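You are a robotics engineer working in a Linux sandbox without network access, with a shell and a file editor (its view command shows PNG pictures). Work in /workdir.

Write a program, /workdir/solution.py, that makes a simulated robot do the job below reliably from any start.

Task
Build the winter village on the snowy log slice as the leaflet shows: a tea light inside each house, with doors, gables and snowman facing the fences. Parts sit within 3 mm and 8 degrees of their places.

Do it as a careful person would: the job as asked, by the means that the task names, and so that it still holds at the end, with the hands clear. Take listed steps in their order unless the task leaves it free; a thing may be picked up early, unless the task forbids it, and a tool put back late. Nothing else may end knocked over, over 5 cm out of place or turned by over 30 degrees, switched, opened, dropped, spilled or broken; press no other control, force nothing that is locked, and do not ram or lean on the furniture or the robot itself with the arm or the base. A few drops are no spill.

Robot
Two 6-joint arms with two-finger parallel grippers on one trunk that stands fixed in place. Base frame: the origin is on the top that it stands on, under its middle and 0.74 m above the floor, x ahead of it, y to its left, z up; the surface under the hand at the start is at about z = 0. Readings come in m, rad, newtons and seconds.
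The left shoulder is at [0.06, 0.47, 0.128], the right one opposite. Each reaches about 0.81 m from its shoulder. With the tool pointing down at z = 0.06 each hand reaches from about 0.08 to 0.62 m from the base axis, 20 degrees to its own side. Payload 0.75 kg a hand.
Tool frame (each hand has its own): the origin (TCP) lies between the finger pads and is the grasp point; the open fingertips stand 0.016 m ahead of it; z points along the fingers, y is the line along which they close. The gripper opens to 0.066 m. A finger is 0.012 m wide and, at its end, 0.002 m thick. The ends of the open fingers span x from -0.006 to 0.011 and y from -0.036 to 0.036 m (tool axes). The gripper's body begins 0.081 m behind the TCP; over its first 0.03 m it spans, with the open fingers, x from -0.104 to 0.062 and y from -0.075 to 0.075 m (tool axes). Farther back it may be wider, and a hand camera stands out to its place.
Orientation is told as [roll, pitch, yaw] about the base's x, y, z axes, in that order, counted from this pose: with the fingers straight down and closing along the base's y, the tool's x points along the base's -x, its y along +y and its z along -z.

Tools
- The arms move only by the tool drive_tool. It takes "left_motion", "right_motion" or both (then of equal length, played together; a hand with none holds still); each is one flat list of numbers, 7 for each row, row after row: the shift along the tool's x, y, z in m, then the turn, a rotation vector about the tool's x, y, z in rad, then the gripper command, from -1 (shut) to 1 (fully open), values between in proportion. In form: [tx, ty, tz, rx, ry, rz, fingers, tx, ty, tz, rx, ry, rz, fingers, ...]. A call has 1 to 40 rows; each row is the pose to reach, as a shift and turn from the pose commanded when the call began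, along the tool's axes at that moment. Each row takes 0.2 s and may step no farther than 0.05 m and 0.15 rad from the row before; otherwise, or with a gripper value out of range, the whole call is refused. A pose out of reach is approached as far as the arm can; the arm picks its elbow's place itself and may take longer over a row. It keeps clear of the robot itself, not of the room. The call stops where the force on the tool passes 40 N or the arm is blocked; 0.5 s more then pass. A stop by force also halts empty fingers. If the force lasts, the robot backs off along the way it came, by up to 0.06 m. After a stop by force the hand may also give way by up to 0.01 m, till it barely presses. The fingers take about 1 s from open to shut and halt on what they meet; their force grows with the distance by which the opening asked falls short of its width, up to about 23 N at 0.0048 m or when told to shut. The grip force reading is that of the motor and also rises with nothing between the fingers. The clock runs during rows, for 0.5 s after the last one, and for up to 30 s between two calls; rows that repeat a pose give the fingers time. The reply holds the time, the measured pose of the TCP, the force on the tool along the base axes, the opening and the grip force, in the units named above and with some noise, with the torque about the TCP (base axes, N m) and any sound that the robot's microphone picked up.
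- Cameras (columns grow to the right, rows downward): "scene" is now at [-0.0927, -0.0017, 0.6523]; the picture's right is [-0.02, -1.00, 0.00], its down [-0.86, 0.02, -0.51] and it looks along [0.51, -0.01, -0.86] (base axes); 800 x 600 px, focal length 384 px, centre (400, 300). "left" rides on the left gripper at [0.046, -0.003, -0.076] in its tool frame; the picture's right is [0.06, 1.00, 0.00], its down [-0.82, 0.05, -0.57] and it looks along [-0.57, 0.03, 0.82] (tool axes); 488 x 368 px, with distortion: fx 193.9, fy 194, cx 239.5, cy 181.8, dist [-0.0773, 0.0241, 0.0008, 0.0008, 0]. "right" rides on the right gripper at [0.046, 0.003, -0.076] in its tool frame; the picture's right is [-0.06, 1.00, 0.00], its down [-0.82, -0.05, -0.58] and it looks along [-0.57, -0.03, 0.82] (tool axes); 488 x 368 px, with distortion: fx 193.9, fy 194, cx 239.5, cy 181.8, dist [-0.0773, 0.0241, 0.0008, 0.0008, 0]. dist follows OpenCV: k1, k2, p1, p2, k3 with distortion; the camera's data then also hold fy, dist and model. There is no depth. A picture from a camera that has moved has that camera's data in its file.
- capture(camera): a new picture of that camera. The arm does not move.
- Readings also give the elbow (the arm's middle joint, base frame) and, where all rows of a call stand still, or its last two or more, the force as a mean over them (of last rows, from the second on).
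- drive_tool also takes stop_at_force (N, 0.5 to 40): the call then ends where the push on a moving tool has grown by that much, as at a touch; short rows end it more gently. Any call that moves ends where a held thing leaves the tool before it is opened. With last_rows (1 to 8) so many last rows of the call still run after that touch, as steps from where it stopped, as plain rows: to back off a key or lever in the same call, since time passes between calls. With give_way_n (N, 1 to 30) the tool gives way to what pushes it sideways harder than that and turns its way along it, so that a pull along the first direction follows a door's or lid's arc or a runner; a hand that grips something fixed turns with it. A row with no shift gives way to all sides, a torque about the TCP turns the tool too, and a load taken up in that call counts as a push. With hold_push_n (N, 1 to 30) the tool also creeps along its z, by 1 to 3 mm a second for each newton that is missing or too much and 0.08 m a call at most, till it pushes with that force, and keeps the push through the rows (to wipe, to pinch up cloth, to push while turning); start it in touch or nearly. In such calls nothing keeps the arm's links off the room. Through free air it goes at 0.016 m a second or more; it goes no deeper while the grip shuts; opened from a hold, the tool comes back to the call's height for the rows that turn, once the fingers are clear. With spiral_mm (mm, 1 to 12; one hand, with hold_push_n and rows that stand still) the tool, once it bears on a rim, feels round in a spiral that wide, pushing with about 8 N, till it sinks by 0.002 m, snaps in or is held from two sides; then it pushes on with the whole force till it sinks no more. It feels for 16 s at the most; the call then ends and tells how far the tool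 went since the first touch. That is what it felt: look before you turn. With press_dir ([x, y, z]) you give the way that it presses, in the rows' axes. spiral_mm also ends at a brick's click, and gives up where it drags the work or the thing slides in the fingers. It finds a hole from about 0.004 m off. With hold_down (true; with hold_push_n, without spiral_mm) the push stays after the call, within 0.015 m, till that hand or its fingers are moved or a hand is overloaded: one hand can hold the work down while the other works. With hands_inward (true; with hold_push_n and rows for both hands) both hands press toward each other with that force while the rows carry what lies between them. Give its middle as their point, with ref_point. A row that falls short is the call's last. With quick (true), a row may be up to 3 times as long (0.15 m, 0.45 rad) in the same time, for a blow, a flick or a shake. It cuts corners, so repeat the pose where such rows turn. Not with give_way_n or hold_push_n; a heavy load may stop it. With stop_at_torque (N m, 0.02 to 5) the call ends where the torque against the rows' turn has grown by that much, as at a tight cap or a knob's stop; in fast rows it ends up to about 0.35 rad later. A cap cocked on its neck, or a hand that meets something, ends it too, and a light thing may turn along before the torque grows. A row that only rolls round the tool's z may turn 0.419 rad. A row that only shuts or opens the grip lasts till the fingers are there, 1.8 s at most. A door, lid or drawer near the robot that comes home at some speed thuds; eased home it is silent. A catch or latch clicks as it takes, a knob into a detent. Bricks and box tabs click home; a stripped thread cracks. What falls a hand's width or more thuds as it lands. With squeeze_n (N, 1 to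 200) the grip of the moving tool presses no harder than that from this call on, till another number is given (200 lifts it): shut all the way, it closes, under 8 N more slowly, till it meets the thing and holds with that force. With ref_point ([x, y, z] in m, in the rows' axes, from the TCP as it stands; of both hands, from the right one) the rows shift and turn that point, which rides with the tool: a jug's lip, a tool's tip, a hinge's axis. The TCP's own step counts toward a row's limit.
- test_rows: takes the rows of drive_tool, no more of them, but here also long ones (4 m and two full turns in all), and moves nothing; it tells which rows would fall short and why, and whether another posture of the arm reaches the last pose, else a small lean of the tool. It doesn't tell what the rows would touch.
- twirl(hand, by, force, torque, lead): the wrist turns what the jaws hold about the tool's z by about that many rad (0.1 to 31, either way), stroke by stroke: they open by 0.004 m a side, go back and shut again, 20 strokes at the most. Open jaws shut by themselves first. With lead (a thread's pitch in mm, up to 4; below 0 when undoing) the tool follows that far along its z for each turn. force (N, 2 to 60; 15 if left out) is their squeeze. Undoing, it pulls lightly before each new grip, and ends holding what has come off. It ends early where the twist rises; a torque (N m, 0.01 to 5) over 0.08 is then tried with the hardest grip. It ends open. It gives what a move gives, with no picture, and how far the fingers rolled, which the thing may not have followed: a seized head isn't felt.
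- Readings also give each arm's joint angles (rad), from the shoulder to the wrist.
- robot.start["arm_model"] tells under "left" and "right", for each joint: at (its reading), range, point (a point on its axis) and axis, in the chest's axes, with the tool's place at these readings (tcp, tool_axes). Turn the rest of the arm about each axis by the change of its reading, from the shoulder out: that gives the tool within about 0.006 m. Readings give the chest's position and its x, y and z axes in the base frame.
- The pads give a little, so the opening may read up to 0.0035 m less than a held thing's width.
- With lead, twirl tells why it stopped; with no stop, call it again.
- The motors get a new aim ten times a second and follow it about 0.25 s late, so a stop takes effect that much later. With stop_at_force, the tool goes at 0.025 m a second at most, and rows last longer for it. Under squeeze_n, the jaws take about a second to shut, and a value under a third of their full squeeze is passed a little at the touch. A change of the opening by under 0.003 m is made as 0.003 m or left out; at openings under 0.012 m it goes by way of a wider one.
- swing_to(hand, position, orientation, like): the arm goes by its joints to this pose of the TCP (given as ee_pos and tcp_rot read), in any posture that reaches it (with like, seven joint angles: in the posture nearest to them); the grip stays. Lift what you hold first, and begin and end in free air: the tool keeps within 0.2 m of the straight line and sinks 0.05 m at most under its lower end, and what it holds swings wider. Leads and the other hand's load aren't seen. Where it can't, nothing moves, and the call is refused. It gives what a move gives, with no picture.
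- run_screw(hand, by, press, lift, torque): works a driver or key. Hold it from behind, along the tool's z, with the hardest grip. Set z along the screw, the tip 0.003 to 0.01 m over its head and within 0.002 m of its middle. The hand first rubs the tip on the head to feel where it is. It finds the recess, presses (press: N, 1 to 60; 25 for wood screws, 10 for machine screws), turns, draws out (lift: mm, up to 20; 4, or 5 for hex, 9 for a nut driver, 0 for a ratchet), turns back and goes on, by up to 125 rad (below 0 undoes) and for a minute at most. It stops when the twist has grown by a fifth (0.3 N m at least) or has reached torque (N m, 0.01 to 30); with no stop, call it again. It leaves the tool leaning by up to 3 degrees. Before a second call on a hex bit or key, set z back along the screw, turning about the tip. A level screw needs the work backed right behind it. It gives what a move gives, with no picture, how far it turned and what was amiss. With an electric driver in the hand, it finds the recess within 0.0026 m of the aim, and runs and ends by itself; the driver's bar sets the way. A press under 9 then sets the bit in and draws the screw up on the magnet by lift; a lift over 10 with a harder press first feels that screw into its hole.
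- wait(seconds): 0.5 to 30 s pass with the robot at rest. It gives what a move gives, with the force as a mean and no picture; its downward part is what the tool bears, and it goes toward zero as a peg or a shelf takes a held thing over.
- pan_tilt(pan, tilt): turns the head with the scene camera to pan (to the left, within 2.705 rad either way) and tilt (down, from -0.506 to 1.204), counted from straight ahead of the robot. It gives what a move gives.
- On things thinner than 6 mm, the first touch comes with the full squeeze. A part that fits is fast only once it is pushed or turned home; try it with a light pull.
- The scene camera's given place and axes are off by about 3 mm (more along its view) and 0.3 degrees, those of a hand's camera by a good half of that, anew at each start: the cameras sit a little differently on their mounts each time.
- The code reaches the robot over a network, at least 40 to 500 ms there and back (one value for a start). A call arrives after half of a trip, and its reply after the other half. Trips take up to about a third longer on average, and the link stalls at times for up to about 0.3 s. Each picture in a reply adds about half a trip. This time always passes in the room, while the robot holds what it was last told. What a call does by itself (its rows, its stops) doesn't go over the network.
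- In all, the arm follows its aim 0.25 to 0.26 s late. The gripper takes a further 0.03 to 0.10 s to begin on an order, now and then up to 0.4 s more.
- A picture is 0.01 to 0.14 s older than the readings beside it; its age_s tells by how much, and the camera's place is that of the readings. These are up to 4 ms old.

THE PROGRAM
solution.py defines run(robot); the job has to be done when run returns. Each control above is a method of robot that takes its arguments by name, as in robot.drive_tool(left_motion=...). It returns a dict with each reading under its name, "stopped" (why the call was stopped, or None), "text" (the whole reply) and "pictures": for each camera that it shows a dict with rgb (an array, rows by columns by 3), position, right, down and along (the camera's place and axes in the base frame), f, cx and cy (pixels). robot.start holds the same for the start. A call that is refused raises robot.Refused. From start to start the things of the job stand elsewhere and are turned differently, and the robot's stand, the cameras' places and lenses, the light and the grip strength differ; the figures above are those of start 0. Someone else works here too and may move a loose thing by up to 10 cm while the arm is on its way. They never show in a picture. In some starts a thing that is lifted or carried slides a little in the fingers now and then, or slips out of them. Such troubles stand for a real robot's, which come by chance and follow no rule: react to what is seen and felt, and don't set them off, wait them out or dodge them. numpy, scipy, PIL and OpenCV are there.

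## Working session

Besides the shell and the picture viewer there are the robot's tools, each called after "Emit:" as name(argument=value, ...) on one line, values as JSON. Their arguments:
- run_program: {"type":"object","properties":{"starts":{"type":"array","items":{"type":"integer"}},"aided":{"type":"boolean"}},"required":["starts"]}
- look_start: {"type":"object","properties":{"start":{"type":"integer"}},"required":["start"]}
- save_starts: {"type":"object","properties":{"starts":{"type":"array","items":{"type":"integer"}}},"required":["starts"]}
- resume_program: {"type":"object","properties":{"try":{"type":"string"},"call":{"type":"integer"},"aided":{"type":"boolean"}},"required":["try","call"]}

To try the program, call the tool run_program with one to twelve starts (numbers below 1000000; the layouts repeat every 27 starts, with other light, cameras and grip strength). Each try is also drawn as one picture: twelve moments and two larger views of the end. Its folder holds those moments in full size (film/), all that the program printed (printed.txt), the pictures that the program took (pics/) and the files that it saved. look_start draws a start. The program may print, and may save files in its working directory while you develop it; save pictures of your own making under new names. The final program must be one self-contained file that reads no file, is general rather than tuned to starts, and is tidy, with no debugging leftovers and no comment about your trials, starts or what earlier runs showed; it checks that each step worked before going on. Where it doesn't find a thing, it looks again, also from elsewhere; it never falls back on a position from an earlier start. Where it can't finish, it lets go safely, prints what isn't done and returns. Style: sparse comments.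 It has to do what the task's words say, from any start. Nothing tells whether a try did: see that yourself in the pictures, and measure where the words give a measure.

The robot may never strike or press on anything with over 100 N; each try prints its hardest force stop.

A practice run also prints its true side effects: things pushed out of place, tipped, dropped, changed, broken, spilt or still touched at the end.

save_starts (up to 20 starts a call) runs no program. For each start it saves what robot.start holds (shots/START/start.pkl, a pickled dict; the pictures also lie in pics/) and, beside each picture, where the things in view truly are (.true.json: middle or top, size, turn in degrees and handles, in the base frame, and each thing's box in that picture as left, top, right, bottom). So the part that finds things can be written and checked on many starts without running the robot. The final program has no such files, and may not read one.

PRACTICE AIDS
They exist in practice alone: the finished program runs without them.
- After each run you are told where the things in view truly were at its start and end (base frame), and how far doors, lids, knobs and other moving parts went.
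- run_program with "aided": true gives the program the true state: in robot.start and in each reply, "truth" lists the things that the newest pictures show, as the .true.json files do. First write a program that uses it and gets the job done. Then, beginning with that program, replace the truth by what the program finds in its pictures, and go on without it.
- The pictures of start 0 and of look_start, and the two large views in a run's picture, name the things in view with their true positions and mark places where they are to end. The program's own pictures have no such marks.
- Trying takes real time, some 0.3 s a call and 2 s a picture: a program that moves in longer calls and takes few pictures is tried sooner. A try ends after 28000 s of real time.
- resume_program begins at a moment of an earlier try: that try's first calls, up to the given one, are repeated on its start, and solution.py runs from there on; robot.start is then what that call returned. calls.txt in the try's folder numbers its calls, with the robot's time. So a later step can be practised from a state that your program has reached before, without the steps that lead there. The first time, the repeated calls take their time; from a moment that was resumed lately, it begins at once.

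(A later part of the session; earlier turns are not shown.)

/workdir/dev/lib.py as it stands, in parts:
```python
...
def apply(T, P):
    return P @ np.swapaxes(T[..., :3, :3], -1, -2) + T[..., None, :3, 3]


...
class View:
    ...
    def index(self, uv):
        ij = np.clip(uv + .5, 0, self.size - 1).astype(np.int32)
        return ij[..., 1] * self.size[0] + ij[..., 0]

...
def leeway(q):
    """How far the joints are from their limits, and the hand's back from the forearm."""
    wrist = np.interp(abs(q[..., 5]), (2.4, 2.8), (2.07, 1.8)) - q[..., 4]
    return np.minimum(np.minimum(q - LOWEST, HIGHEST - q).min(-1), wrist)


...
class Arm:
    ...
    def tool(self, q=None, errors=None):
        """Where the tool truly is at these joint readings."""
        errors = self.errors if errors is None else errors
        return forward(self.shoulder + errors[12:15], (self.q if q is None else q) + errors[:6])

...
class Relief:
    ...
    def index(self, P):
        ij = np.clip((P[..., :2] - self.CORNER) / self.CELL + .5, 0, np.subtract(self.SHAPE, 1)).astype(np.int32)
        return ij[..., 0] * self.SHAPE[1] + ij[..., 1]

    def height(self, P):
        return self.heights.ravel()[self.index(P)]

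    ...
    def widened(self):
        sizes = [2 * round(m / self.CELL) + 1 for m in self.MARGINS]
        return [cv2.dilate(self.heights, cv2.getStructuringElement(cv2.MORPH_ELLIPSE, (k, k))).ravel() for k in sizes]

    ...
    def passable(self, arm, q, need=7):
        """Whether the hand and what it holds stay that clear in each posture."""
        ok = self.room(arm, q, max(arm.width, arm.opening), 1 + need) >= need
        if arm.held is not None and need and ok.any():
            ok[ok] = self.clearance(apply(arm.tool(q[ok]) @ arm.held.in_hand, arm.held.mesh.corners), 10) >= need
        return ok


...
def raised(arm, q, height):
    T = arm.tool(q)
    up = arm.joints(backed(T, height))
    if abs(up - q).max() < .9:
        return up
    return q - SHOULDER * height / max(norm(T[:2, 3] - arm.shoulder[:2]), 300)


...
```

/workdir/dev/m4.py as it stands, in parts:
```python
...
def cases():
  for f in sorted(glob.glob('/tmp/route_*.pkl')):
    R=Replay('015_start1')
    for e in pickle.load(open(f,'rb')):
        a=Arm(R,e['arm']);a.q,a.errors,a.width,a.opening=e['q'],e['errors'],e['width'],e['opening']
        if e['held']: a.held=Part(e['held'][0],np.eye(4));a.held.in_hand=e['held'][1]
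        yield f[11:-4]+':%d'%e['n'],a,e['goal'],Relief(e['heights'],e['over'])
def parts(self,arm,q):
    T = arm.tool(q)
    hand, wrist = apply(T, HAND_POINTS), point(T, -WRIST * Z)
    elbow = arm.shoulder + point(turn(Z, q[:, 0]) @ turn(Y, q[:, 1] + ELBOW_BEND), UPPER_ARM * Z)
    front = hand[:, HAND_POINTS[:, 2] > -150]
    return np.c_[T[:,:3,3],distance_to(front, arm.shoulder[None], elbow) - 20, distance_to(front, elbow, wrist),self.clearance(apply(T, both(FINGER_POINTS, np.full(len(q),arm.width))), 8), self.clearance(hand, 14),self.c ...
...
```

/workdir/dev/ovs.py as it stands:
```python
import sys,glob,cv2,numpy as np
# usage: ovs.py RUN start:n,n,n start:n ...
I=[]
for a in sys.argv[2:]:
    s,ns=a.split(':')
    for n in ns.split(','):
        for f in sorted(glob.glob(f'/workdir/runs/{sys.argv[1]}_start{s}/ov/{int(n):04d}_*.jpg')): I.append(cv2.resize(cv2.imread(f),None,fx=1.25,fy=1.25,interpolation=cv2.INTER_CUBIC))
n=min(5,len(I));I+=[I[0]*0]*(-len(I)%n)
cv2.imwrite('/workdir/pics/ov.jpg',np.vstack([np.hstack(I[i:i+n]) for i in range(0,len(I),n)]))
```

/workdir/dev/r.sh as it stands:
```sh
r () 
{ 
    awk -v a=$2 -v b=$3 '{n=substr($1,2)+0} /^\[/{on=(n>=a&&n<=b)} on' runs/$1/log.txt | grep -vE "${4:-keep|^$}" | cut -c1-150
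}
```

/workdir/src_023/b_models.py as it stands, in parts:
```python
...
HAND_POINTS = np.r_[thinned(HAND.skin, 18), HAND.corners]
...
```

```bash
cd /workdir && source dev/r.sh; grep -B1 "Setback\|Error" runs/024*/log.txt | cut -c1-190; r 024_start116 30 110 'keep|SEATED|settle|lower|found|score|village' | head -60
```

```text
runs/024_start108/log.txt-[544] look snowman [-0.5 0.4 -0.0 0.0 -0.0 0.1] 0.11 0.11 141.60
runs/024_start108/log.txt:Setback: the snowman is no longer where it was
--
runs/024_start109/log.txt-[532] look snowman [-0.0 2.0 0.0 -0.0 0.0 0.0] 0.09 0.09 141.41
runs/024_start109/log.txt:Setback: the snowman is no longer where it was
--
runs/024_start110/log.txt-[40] look tea light [-5.1 0.6 -0.0 0.0 0.0 0.0] 0.08 0.08 65.76
runs/024_start110/log.txt:Setback: the tea light is no longer where it was
--
runs/024_start116/log.txt-[100] PLAN 2 tea light 4.63 True left 34.70 48.70 <261.7 443.9 47.0 yaw 89.8 tilt 48.8> <348.7 -89.0 60.7 yaw -105.5 tilt 44.3>
runs/024_start116/log.txt:Setback: no free way for the hand
runs/024_start116/log.txt-[100] 
runs/024_start116/log.txt:Setback: no free way for the hand
runs/024_start116/log.txt-[101] 
runs/024_start116/log.txt:Setback: no free way for the hand
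runs/024_start116/log.txt-[102] 
runs/024_start116/log.txt:Setback: no free way for the hand
--
runs/024_start119/log.txt-[253] PLAN 7 white roof 2.86 True right 51.20 65.20 <417.9 -265.4 61.8 yaw 79.6 tilt 14.2> <387.8 13.1 101.5 yaw 89.9 tilt 13.7>
runs/024_start119/log.txt:Setback: stopped in row 4 (right hand): the held thing left the tool; the commanded pose is now the measured one
[37] cal right [0.9 0.0 -0.0 -2.8 -0.1 3.5] [0.4 -0.1 -0.1] [-1.9 1.6 0.0] res [0.4]
[37] cal right [0.9 0.2 -0.2 -2.8 -0.1 3.6] [-0.2 -0.7 -1.6] [-0.6 2.0 0.4] res [0.6 0.5]
[37] cal right [0.8 0.2 -0.2 -2.8 -0.0 3.5] [-0.1 -0.9 -1.8] [-0.5 2.9 0.4] res [0.7 0.5 0.5]
[37] cal right [0.9 0.3 -0.3 -2.8 0.1 3.6] [0.0 -0.8 -2.0] [0.1 2.5 0.4] res [0.7 0.4 0.4 1.0]
[37] cal right [0.8 0.3 -0.3 -2.8 -0.0 3.6] [-0.0 -0.4 -2.3] [-0.5 2.6 0.7] res [0.7 0.3 0.4 1.0 1.1]
[37] cal right [0.9 0.3 -0.1 -2.8 -0.1 3.6] [-0.1 -0.2 -2.4] [-0.4 2.5 1.0] res [0.7 0.3 0.4 1.0 1.1 0.8]
[37] cal right [0.9 0.3 -0.2 -2.8 -0.1 3.7] [-0.1 -0.2 -2.4] [-0.3 2.5 1.0] res [0.8 0.4 0.3 0.9 1.1 0.8 0.6]
[37] cal right [0.8 0.3 -0.2 -2.8 -0.1 3.6] [0.1 -0.1 -2.4] [-0.5 2.5 1.1] res [0.8 0.5 0.3 1.0 1.1 0.9 0.5 0.7]
[37] cal right [0.8 0.3 -0.2 -2.8 -0.1 3.6] [0.1 -0.2 -2.4] [-0.5 2.5 1.0] res [0.5 0.5 0.3 0.7 0.7 0.8 0.5 0.7]
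[38] clutter 322
[38] PLAN 0 tea light 2.67 True left 57.00 49.00 <178.9 276.5 42.0 yaw -58.7 tilt 0.0> <350.6 85.9 62.0 yaw -45.0 tilt 0.0>
[40] look tea light [1.1 -0.6 0.2 0.0 -0.0 -0.2] 0.80 0.80 65.01
[42] look tea light [-0.2 0.5 0.3 -0.0 -0.0 -0.3] 0.79 0.79 79.38
[45] grip tea light [-0.3 0.8 -1.1 -0.2 -0.6 0.1] 33.70 35
[47] hold tea light [0.2 0.1 -0.5 0.1 -0.7 -0.1] 0.70 [1.1 0.0 -1.4 -0.1 -2.8 -0.7] 0.73 new
[47] PLAN 0 tea light 1.51 True left 34.70 48.70 <178.0 277.5 64.6 yaw -59.2 tilt 1.2> <350.6 85.7 60.4 yaw -45.1 tilt 1.4>
[49] hold tea light [0.2 0.2 0.1 0.2 -0.5 -0.1] 0.77 [0.0 0.2 0.4 0.2 -0.6 -0.1] 0.77 new
[51] hold tea light [0.2 0.2 0.0 0.2 -0.6 -0.1] 0.68 [0.7 0.1 -0.4 0.2 -2.1 -0.1] 0.70 same
[59] hold tea light [0.1 0.0 -0.1 0.1 -0.4 0.0] 0.51 [0.5 -0.1 -0.6 0.5 -2.6 -0.3] 0.53 same
[59] PECK tea light 0 [0.2 0.1 -0.0 -0.4 -0.1 0.2] [348.4 88.4] 4 [0.3 -0.3 -0.6 0.8 0.3 -0.2]
[63] PLAN 1 tea light 3.48 True left 57.00 49.00 <191.5 389.7 41.5 yaw -25.4 tilt 7.5> <388.3 16.7 61.5 yaw 90.0 tilt 7.5>
[65] look tea light [0.8 -0.6 0.1 -0.0 -0.0 -0.2] 0.71 0.71 66.00
[68] look tea light [-0.4 0.1 0.4 -0.0 -0.0 0.4] 0.74 0.74 77.17
[72] grip tea light [0.2 0.1 -0.4 -0.0 -0.1 0.0] 33.70 35
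[74] hold tea light [0.3 0.1 -0.4 0.1 -0.7 -0.0] 0.60 [1.0 0.1 -1.3 -0.1 -1.9 -0.3] 0.62 new
[74] PLAN 1 tea light 2.34 True left 34.70 48.70 <190.5 390.1 64.6 yaw -25.4 tilt 8.0> <388.4 17.1 60.5 yaw 90.0 tilt 8.3>
[76] hold tea light [0.1 0.2 0.0 -0.2 -0.2 -0.1] 0.63 [0.9 0.1 -0.4 -0.1 -2.6 -0.6] 0.63 new
[79] hold tea light [0.2 0.1 -0.5 -0.1 -0.5 -0.0] 0.66 [0.9 0.0 -1.3 -0.1 -1.9 -0.5] 0.67 same
[86] hold tea light [-0.2 0.1 -0.6 0.0 -1.2 -0.0] 0.73 [0.8 -0.0 -1.6 0.1 -3.5 -1.2] 0.74 same
[86] PECK tea light 0 [-0.0 0.2 0.0 -0.3 -0.2 -0.0] [389.7 9.5] 4 [0.5 0.2 -0.8 0.9 0.1 0.7]
[90] PLAN 2 tea light 7.08 True left 57.00 49.00 <263.9 445.0 24.9 yaw 89.9 tilt 42.9> <348.5 -90.0 60.3 yaw -105.5 tilt 45.1>
[92] look tea light [-0.5 -0.6 -0.2 -4.1 -0.4 -0.0] 0.71 0.71 65.65
[95] look tea light [0.1 -0.2 -0.5 -1.0 -0.0 -0.0] 0.72 0.72 80.71
[98] grip tea light [-0.1 -0.8 0.3 -0.2 -0.5 0.1] 33.70 35
[100] hold tea light [-0.5 -0.0 0.8 0.1 -0.3 -0.1] 0.68 [-0.9 0.1 2.4 0.3 -1.4 0.2] 0.71 new
[100] PLAN 2 tea light 4.63 True left 34.70 48.70 <261.7 443.9 47.0 yaw 89.8 tilt 48.8> <348.7 -89.0 60.7 yaw -105.5 tilt 44.3>
Setback: no free way for the hand
[100] 
Setback: no free way for the hand
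[101] 
Setback: no free way for the hand
[102] 
Setback: no free way for the hand
[103] 
Not done: the tea light (blue).
Not done: the red house (red).
Not done: the white house (white).
Not done: the blue house (blue).
Not done: the red roof (red).
Not done: the white roof (white).
Not done: the blue roof (blue).
Not done: the tower (tower).
Not done: the spire (tower).
Not done: the green fir (back).
Not done: the green fir (left).
Not done: the teal fir (right).
Not done: the lamp (lamp).
Not done: the snowman (snowman).
Not done: the fence (left slot).
Not done: the fence (right slot).
```

```bash
cd /workdir && grep snowman runs/024_start119/log.txt | cut -c1-170
```

```text
[38] score snowman 439.07
[38] found snowman <123.2 -181.1 18.2 yaw 107.8 tilt 99.8>
[292] keep snowman 0.44 292.87
[565] PLAN 15 snowman 13.91 False right 47.40 39.40 <93.4 -192.5 20.2 yaw -159.7 tilt 39.8> <393.4 -376.8 43.3 yaw 110.0 tilt 60.0>
[567] look snowman [-0.1 0.9 0.1 -0.1 0.4 0.0] 0.50 0.50 147.26
[571] look snowman [-0.3 -0.3 -0.1 -1.2 1.3 0.2] 0.46 0.46 176.82
[574] grip snowman [-0.3 -0.9 -0.2 -0.3 0.4 0.3] 25.00 25.40
[576] hold snowman [-0.6 -0.3 0.2 -0.1 -0.4 0.1] 0.45 [-0.9 -0.4 1.1 0.0 -3.5 -0.1] 0.49 new
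[576] PLAN 15 snowman 11.57 False right 26.00 40.00 <95.6 -195.4 43.6 yaw -158.8 tilt 37.5> <393.3 -377.4 42.6 yaw 110.0 tilt 60.0>
[578] hold snowman [-0.7 0.2 0.4 -0.3 -1.0 1.2] 0.40 [-0.9 0.2 0.7 -0.5 -3.1 1.0] 0.42 new
[587] look snowman [-0.0 -0.0 0.1 0.0 -0.0 -0.2] 0.48 0.48 194.78
[587] orient snowman -5.55 <389.6 -373.6 12.1 yaw 24.3 tilt 0.0> 0
[589] look snowman [-1.1 3.1 0.1 0.0 0.0 0.3] 0.48 0.48 161.60
[589] orient snowman 0.00 <388.5 -370.5 12.2 yaw 174.7 tilt 0.0> 0
[591] look snowman [0.7 -0.3 0.0 0.0 0.0 -1.6] 0.50 0.50 165.86
[591] orient snowman -7.46 <389.3 -370.7 12.2 yaw 47.0 tilt 0.0> 1
[594] look snowman [-0.1 0.3 0.1 0.0 0.0 -0.1] 0.62 0.62 130.92
[594] orient snowman -29.69 <389.1 -370.4 12.3 yaw 46.9 tilt 0.0> 1
[594] PLAN 15 snowman 3.75 True right 47.40 39.40 <389.8 -369.2 46.5 yaw 47.9 tilt 7.5> <310.4 21.6 67.4 yaw 0.1 tilt 7.1>
[596] look snowman [-0.2 0.3 0.2 -0.0 0.0 -0.0] 0.41 0.41 172.86
[598] look snowman [-0.0 -0.4 0.3 -0.0 0.0 -1.9] 0.41 0.41 214.95
[604] grip snowman [0.9 -0.3 2.3 -0.1 -0.3 -0.0] 24.80 25.40
[606] hold snowman [-1.0 0.3 -0.7 0.8 0.2 0.0] 0.32 [-0.8 0.3 -1.3 0.9 -0.2 0.3] 0.34 new
[606] PLAN 15 snowman 2.45 True right 25.80 39.80 <390.8 -368.4 73.9 yaw 45.9 tilt 6.9> <310.1 21.2 68.9 yaw 1.4 tilt 7.0>
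[608] hold snowman [-0.9 0.2 0.5 0.3 0.1 -0.0] 0.40 [-1.1 0.2 1.1 0.3 0.4 -0.1] 0.41 new
[611] hold snowman [-0.8 0.2 0.3 0.4 0.2 -0.1] 0.38 [-0.9 0.1 0.7 0.4 0.3 -0.6] 0.38 same
[622] hold snowman [-0.9 0.2 -0.6 1.1 1.6 -0.3] 0.32 [0.0 0.3 -0.8 0.7 4.0 -0.2] 0.30 new
[622] PECK snowman 0 [0.6 0.3 -0.1 0.2 -1.1 0.0] [308.9 22.3] 10 [0.2 0.6 0.2 -1.3 2.7 -3.5]
[626] orient snowman -1.12 <308.4 22.6 33.2 yaw 20.6 tilt 2.9> 0
[628] look snowman [-2.9 -1.2 -0.0 -0.4 -0.5 0.0] 0.33 0.33 149.02
[628] orient snowman 0.00 <305.8 21.2 33.2 yaw 176.6 tilt 2.6> 0
[630] look snowman [1.9 -0.1 -0.3 0.6 -2.7 -6.3] 0.48 0.48 147.36
[630] orient snowman -10.30 <309.0 21.5 32.8 yaw 170.3 tilt 0.7> 1
[632] look snowman [-0.2 0.0 -0.1 0.0 0.0 -1.4] 0.45 0.45 120.50
[632] orient snowman -72.03 <308.8 21.5 32.7 yaw 168.8 tilt 0.7> 1
[632] SEATED snowman [1.3 0.3 -2.3 -5.7 0.5 166.8] 0.49 [-0.6 0.4 0.1 -0.3 -0.3 5.3] 0.54
[634] look snowman [0.1 0.1 0.1 -0.0 0.0 -5.3] 0.32 0.32 166.54
[634] SEATED snowman [-0.3 0.2 0.5 -0.7 -0.6 -4.8] 0.40 [-0.4 0.3 0.4 -0.3 -0.2 -5.3] 0.40
[636] look snowman [-0.1 0.9 -0.1 0.0 0.0 8.0] 0.41 0.41 165.48
[636] SEATED snowman [-0.4 0.3 0.4 -0.4 -0.0 3.3] 0.40 [-0.4 0.4 0.3 -0.2 -0.0 -1.3] 0.40
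[738] keep snowman 0.43 670.09
[738] SEATED snowman [-0.4 0.5 -0.4 -0.3 0.3 -4.2] 0.43 [-0.3 0.5 -0.2 -0.2 0.0 -2.3] 0.43
```

```bash
cd /workdir && python dev/ovs.py 024 119:587,589,591,594,596,598,606,608,611,628,630,632
```

```text
(no output)
```

View /workdir/pics/ov.jpg

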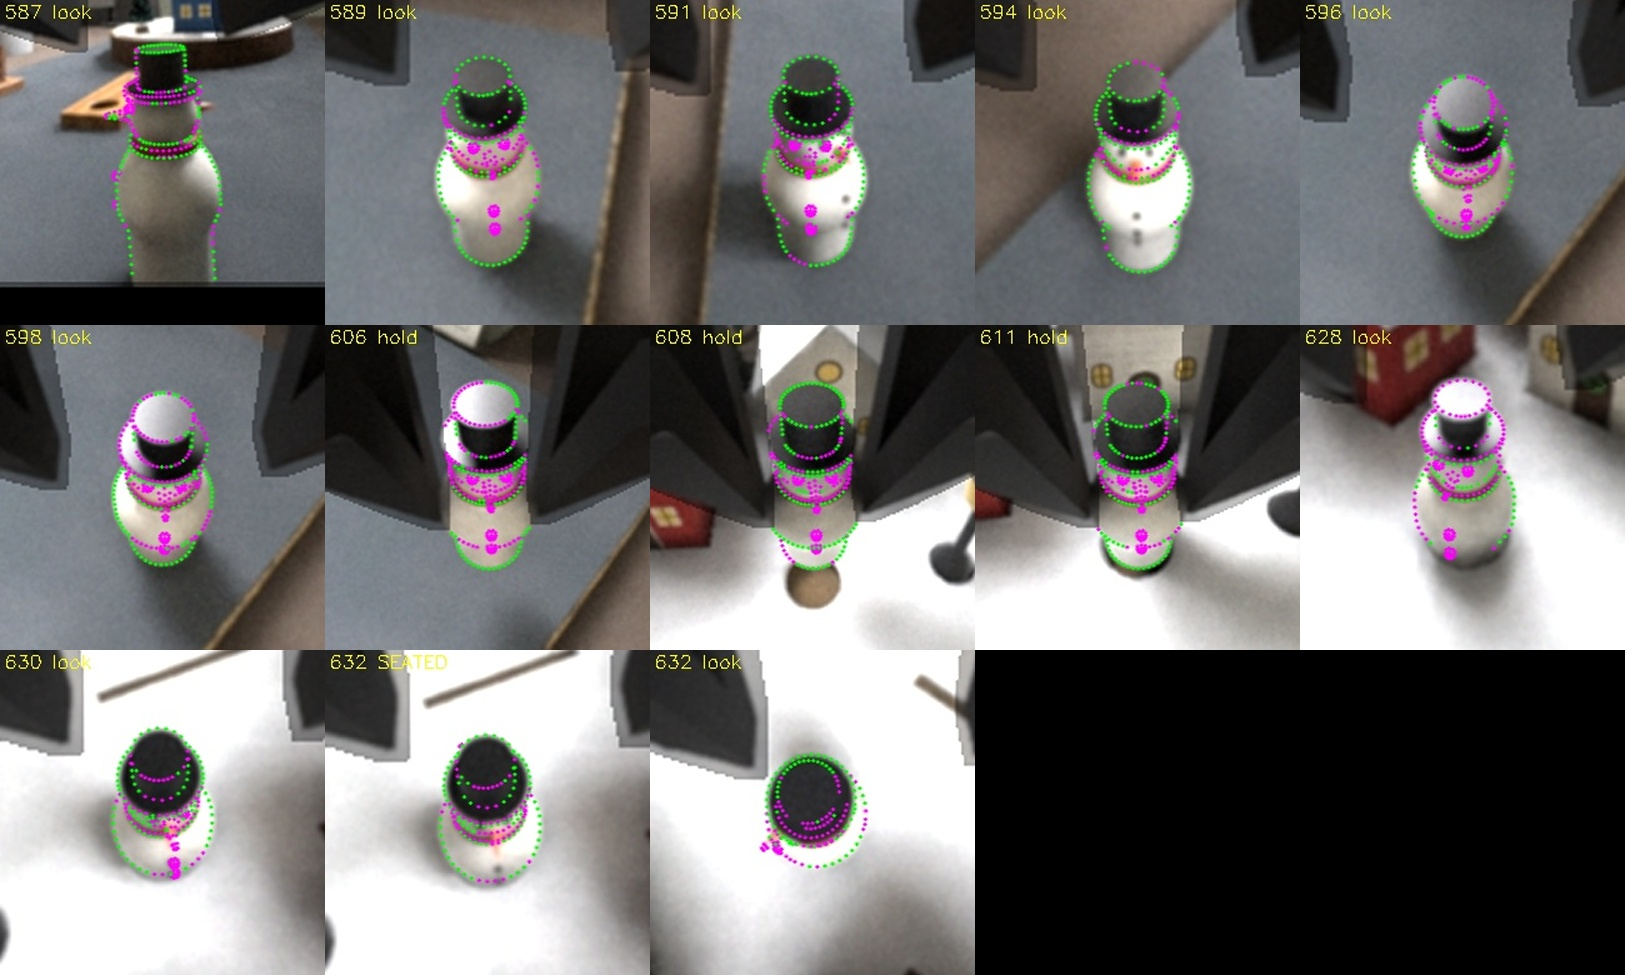

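```bash
cd /workdir && cat dev/cache.py; ls cache | head -80 | tr '\n' ' '; grep -n -A16 "def snowman_mesh" src/b_models.py; sed -n 1,75p src/b_models.py
```

```text
# replays a run with its own program and stores the state at every hand picture
import sys,os,pickle,importlib.util,copy,numpy as np
from dv import Replay,Done
run=sys.argv[1];os.makedirs('/tmp/rp',exist_ok=True);os.chdir('/tmp/rp')
sp=importlib.util.spec_from_file_location('prog',f'/workdir/runs/{run}/prog.py');P=importlib.util.module_from_spec(sp);sp.loader.exec_module(P)
R=Replay(run);E=[];P.note=lambda *a:None;P.print=lambda *a:None
hv=P.Job.hand_view
def hand_view(self,arm):
    v=hv(self,arm);f=sys._getframe(1);who=[]
    while f and len(who)<3: who.append(f.f_code.co_name);f=f.f_back
    part=sys._getframe(1).f_locals.get('part') or arm.held;sc=self.scene
    E.append(dict(n=R.i,who=who,arm=arm.name,cam=v.T.copy(),tool=arm.tool(),q=arm.q,errors=arm.errors,width=arm.width,opening=arm.opening,tint=arm.tint,village=sc.village,
      parts=[(p.kind,p.T.copy()) for p in sc.parts],me=sc.parts.index(part) if part in sc.parts else None,built={i:sc.parts.index(p) for i,p in sc.built.items()},
      as_taken=(part.holds[-1] if part.holds else None) if part else None,in_hand=part.in_hand if part else None,view=v,cal=[a.errors for a in self.arms]))
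    if len(E)>20: e=E[-21];e['cam']=e.pop('view').T
    return v
P.Job.hand_view=hand_view
try: P._main(R)
except Done as e: print(e)
for e in E:
    if 'view' in e: e['cam']=e.pop('view').T
    e['pic']=R.L[e['n']-1][2]['pictures'][e['arm']]
os.makedirs('/workdir/cache',exist_ok=True);pickle.dump(E,open(f'/workdir/cache/{run}.pkl','wb'));print(run,len(E),R.i,len(R.L))
017_start3.pkl 017_start7.pkl 018_start0.pkl 018_start17.pkl 018_start23.pkl 018_start3.pkl 018_start7.pkl 018_start8.pkl 019_start11.pkl 019_start17.pkl 019_start23.pkl 019_start4.pkl 019_start5.pkl 019_start6.pkl 019_start9.pkl 021_start66.pkl 021_start69.pkl found h1_0.out h1_1.out sv up 180:def snowman_mesh():
181-    def ahead(faces, height, heading=0):
182-        return moved(faces, shift(height * Z) @ turn(Z, heading * DEG) @ turn(Y, -np.pi / 2))
183-
184-    face = ahead(loft(circle(6), ORANGE, (1.5, 7.5), (.5, 14.5)), 40)
185-    for radius, height, heading in ((8.8, 42.5, -23), (8.8, 42.5, 23), (12.3, 25.5, 0), (12.4, 19, 0)):
186-        face += ahead(loft(circle(6), BLACK, *ball(1.2, radius, (-30, 10, 60))), height, heading)
187-    return Mesh(face, loft(ROUND, WHITE, (9.8, 0), *ball(12.9, 22, (-38, -12, 12, 36, 54)), (7.3, 32.6, RED), (8.8, 33),
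188-                           (8.8, 34.6), (7, 35.2, WHITE), *ball(9, 41, (-12, 10)), (7.9, 45.1, BLACK), (9.6, 45.2),
189-                           (9.6, 46.6), (6.2, 46.7), (6.2, 56)))
190-
191-
192-def fence_mesh():
193-    picket = loft(SQUARE, RUST, ((2, 3), 10.5), ((2, 3), 31), ((2, .1), 34))[:-2]
194-    picket = [(q, WOOD if np.cross(q[2] - q[0], q[3] - q[1])[2] > 1 else m, b) for q, m, b in picket]
195-    return Mesh(block(RUST, (-2, 2), (-28, 28), (0, 10.5)), *[moved(picket, shift(y * Y)) for y in range(-25, 26, 10)],
196-                *[block(RUST, (-.9, .9), (y - 3, y + 3), z) for z in ((14.5, 17.5), (24.8, 27.5)) for y in range(-20, 21, 10)])
# ---------------------------------------------------------------- shapes

(BOARD, TABLE, WHITE, CREAM, SNOW, RED, BLUE, YELLOW, BLACK, BARK, RUST, WOOD, HOLE, FIR, TEAL, GREEN, ORANGE, DARK,
 OTHER) = range(19)

# In log units: brightness, red over blue and green over both; their spreads; the slopes between them.
PALETTE = np.float32([
    [4.8, -.112, -.004, .28, .034, .014, -.06, -.012, 0], [4.7, .162, -.011, .42, .048, .015, -.05, -.02, 0],
    [5.45, .012, .003, .38, .044, .014, -.046, -.013, .07], [5.1, .092, .02, .42, .04, .014, -.054, -.007, .1],
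    [5.8, .005, -.004, .26, .04, .015, -.05, -.018, 0], [4.35, .78, -.345, .42, .19, .046, -.155, .013, -.37],
    [4.5, -.55, -.012, .42, .19, .028, .06, .007, -.04], [5.1, .52, .125, .4, .15, .036, -.11, .014, .25],
    [4, 0, -.01, .32, .08, .02, 0, 0, 0], [4.2, .235, -.034, .32, .085, .018, .1, 0, -.03],
    [4.6, .49, -.036, .3, .075, .016, -.09, 0, .066], [5.05, .41, .023, .42, .13, .021, -.077, 0, .077],
    [5.25, .31, .03, .38, .08, .015, .066, .01, .138], [4.2, -.039, .144, .42, .05, .056, 0, -.022, -.14],
    [4.3, -.33, .225, .5, .13, .03, -.1, -.025, -.457], [4.7, -.39, .3, .35, .1, .025, -.2, -.033, -.44],
    [5, .7, 0, .38, .2, .04, 0, 0, 0], [4, .22, .04, .3, .13, .08, 0, .04, -.2], [4.6, 0, 0, 1, .4, .2, 0, 0, 0]])
BOARD_RGB, BRISTLES = np.array([100, 107, 115]), (FIR, TEAL)
TELLING = np.float32([{YELLOW: 2.5, BLACK: .5}.get(material, 1) for material in range(len(PALETTE))])
SCATTER = np.arange(1, 301)[:, None] * [.7548777, .5698403] % 1
DIRECTIONS = (turn(Z, np.arange(140) * 2.399963) @ turn(Y, np.arccos(np.linspace(.993, -.993, 140))))[:, :3, 2]


def cast(quads, rays):
    """Depth and index of the nearest face on each ray from the origin."""
    normal = np.cross(quads[:, 2] - quads[:, 0], quads[:, 3] - quads[:, 1])
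    offset = (normal * quads[:, 0]).sum(1)
    front = np.flatnonzero(offset < 0)
    if not len(front) or not len(rays):
        return np.full(len(rays), np.inf), np.zeros(len(rays), int)
    q, rays = quads[front], rays.astype(np.float32)
    sides = np.cross(q, np.roll(q, -1, 1)).astype(np.float32)
    near = rays @ (normal[front] / offset[front, None]).astype(np.float32).T
    for k in range(4):
        near *= rays @ sides[:, k].T <= 0
    best = near.argmax(1)
    near = near[np.arange(len(rays)), best]
    return np.where(near > 0, 1 / np.maximum(near, 1e-9), np.inf), front[best]


class Mesh:
    """Quads with their material and, for painted marks, the material beneath."""

    def __init__(self, *groups, trust=1.):
        self.trust = trust
        faces = [f for g in groups for f in g]
        self.quads = np.array([f[0] for f in faces], float)
        self.material = np.array([f[1] for f in faces])
        self.beneath = np.array([f[2] for f in faces])
        self.corners = np.unique(self.quads.reshape(-1, 3).round(2), axis=0)
        self.centre = (self.corners.min(0) + self.corners.max(0)) / 2
        self.radius = norm(self.corners - self.centre).max()
        self.normal = unit(np.cross(self.quads[:, 2] - self.quads[:, 0], self.quads[:, 3] - self.quads[:, 1]))
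        self.solid = self.quads[self.beneath < 0]

    @cached_property
    def edges(self):
        """Directed edges: their ends, their face, the face across them and whether they show face-on."""
        owner = {}
        for f, quad in enumerate(self.quads.round(2).tolist()):
            for a, b in zip(quad, quad[1:] + quad[:1]):
                if a != b:
                    owner[tuple(a), tuple(b)] = f
        face = np.array(list(owner.values()))
        twin = np.array([owner.get((b, a), -1) for a, b in owner])
        crease = ((self.normal[face] * self.normal[twin]).sum(1) < .7) & ~np.isin(self.material[face], BRISTLES)
        sharp = (twin < 0) | (face < twin) & (crease | (self.material[face] != self.material[twin]))
        return np.array(list(owner)), face, twin, sharp

    @cached_property
    def skin(self):
        """Points all over the surface, some 3 mm apart."""
        points = []
        for a, b, c, d in self.solid:
            u = np.linspace(0, 1, 2 + int(max(norm(b - a), norm(c - d)) / 2.5))[:, None, None]
            v = np.linspace(0, 1, 2 + int(max(norm(d - a), norm(c - b)) / 2.5))[:, None]
```

```bash
cd /workdir && (ls runs | grep -E "^02[234]_" | sort -r | xargs -P2 -n1 dev/py cache.py > /tmp/cache.out 2>&1 &) ; sleep 2; cat dev/cache2.py dev/m4.py
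```

```text
# replays a run and stores the arguments of every route that failed
import sys,os,pickle,importlib.util,copy,numpy as np
from dv import Replay,Done
run=sys.argv[1];os.makedirs('/tmp/rp',exist_ok=True);os.chdir('/tmp/rp')
sp=importlib.util.spec_from_file_location('prog',f'/workdir/runs/{run}/prog.py');P=importlib.util.module_from_spec(sp);sp.loader.exec_module(P)
R=Replay(run);E=[];P.note=lambda *a:None;P.print=lambda *a:None
rt=P.route
def route(arm,goal,relief):
    try: return rt(arm,goal,relief)
    except P.Setback:
        E.append(dict(n=R.i,arm=arm.name,q=arm.q,errors=arm.errors,width=arm.width,opening=arm.opening,held=(arm.held.kind,arm.held.in_hand) if arm.held else None,goal=goal,heights=relief.heights,over=relief.overhangs));raise
P.route=route
try: P._main(R)
except Done as e: print(e)
pickle.dump(E,open(f'/tmp/route_{run}.pkl','wb'));print(run,len(E))
from ch import *
def cases():
  for f in sorted(glob.glob('/tmp/route_*.pkl')):
    R=Replay('015_start1')
    for e in pickle.load(open(f,'rb')):
        a=Arm(R,e['arm']);a.q,a.errors,a.width,a.opening=e['q'],e['errors'],e['width'],e['opening']
        if e['held']: a.held=Part(e['held'][0],np.eye(4));a.held.in_hand=e['held'][1]
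        yield f[11:-4]+':%d'%e['n'],a,e['goal'],Relief(e['heights'],e['over'])
def parts(self,arm,q):
    T = arm.tool(q)
    hand, wrist = apply(T, HAND_POINTS), point(T, -WRIST * Z)
    elbow = arm.shoulder + point(turn(Z, q[:, 0]) @ turn(Y, q[:, 1] + ELBOW_BEND), UPPER_ARM * Z)
    front = hand[:, HAND_POINTS[:, 2] > -150]
    return np.c_[T[:,:3,3],distance_to(front, arm.shoulder[None], elbow) - 20, distance_to(front, elbow, wrist),self.clearance(apply(T, both(FINGER_POINTS, np.full(len(q),arm.width))), 8), self.clearance(hand, 14),self.clearance(np.linspace(elbow, wrist, 8, axis=1), 55)].round()
if __name__=='__main__':
  for id,a,g,r in cases():
    print(id,a.q,g)
    for q in (a.q,g): print(parts(r,a,np.array([raised(a,q,h) for h in (0,45,150)])).astype(int).tolist())
```

```bash
cd /workdir && dev/py cache2.py 024_start116; ls /tmp/route_*; cat > /tmp/t.py <<'E'
from m4 import *
for id,a,g,r in cases():
    if '116' not in id: continue
    print(id,a.q,g,leeway(a.q))
    for q in (a.q,g):
        Q=np.array([raised(a,q,h) for h in (0,20,45,75,110,150)]);print(np.c_[parts(r,a,Q),leeway(Q)*100,r.passable(a,Q),r.passable(a,Q,0)].astype(int))
    break
E
dev/py /tmp/t.py
```

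```text
024_start116 7
/tmp/route_022_start96.pkl
/tmp/route_024_start116.pkl
024_start116:100 [ 0.52  0.04  2.5  -0.69  1.25 -0.55] [-0.93  0.74  1.09 -0.73  0.94  1.29] 0.5440999705885821
[[262 444  47 110  65  12  -1  12  54   0   0]
 [262 444  67 108  65  12  -1  12  56   0   0]
 [263 444  92 109  65  12  -1  12  59   0   0]
 [264 444 122 113  61  12  -1  12  58   0   0]
 [265 444 157 120  56  12  -1  12  47   0   0]
 [267 444 197 131  50  12  -1  12  35   0   0]]
[[349 -89  90 285  65  12  12  12  42   1   1]
 [349 -89 110 281  65  12  12  12  44   1   1]
 [349 -89 135 276  65  12  12  12  45   1   1]
 [349 -89 165 270  65  12  12  12  47   1   1]
 [349 -89 200 261  65  12  12  12  46   1   1]
 [349 -89 240 249  65  12  12  12  42   1   1]]
```

```bash
cd /workdir && cat > /tmp/t.py <<'E'
from m4 import *
for id,a,g,r in cases():
    if '116' not in id: continue
    P=apply(a.tool(),HAND_POINTS);bad=P[:,2]-14<r.widened[3][r.index(P)];print(P[bad].round(),r.height(P[bad]),P[:,1].max())
    break
E
dev/py /tmp/t.py; grep -n "HAND" src/b_models.py
```

```text
[[308. 641. 169.]
 [305. 641. 169.]
 [285. 642. 169.]
 [268. 642. 170.]
 [251. 642. 171.]
 [232. 643. 171.]
 [308. 639. 171.]
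 [305. 640. 171.]
 [285. 640. 171.]
 [268. 640. 172.]
 [251. 641. 172.]
 [232. 641. 173.]
 [308. 641. 169.]
 [232. 643. 171.]] [900. 900. 900. 900. 900. 900.   0.   0. 900. 900. 900. 900. 900. 900.] 642.5260488328611
249:HAND = Mesh(block(OTHER, (-38, 25), (-75, 75), (-110, -81)), block(OTHER, (30, 62), (-22, 22), (-110, -70)),
253:HAND_POINTS = np.r_[thinned(HAND.skin, 18), HAND.corners]
```

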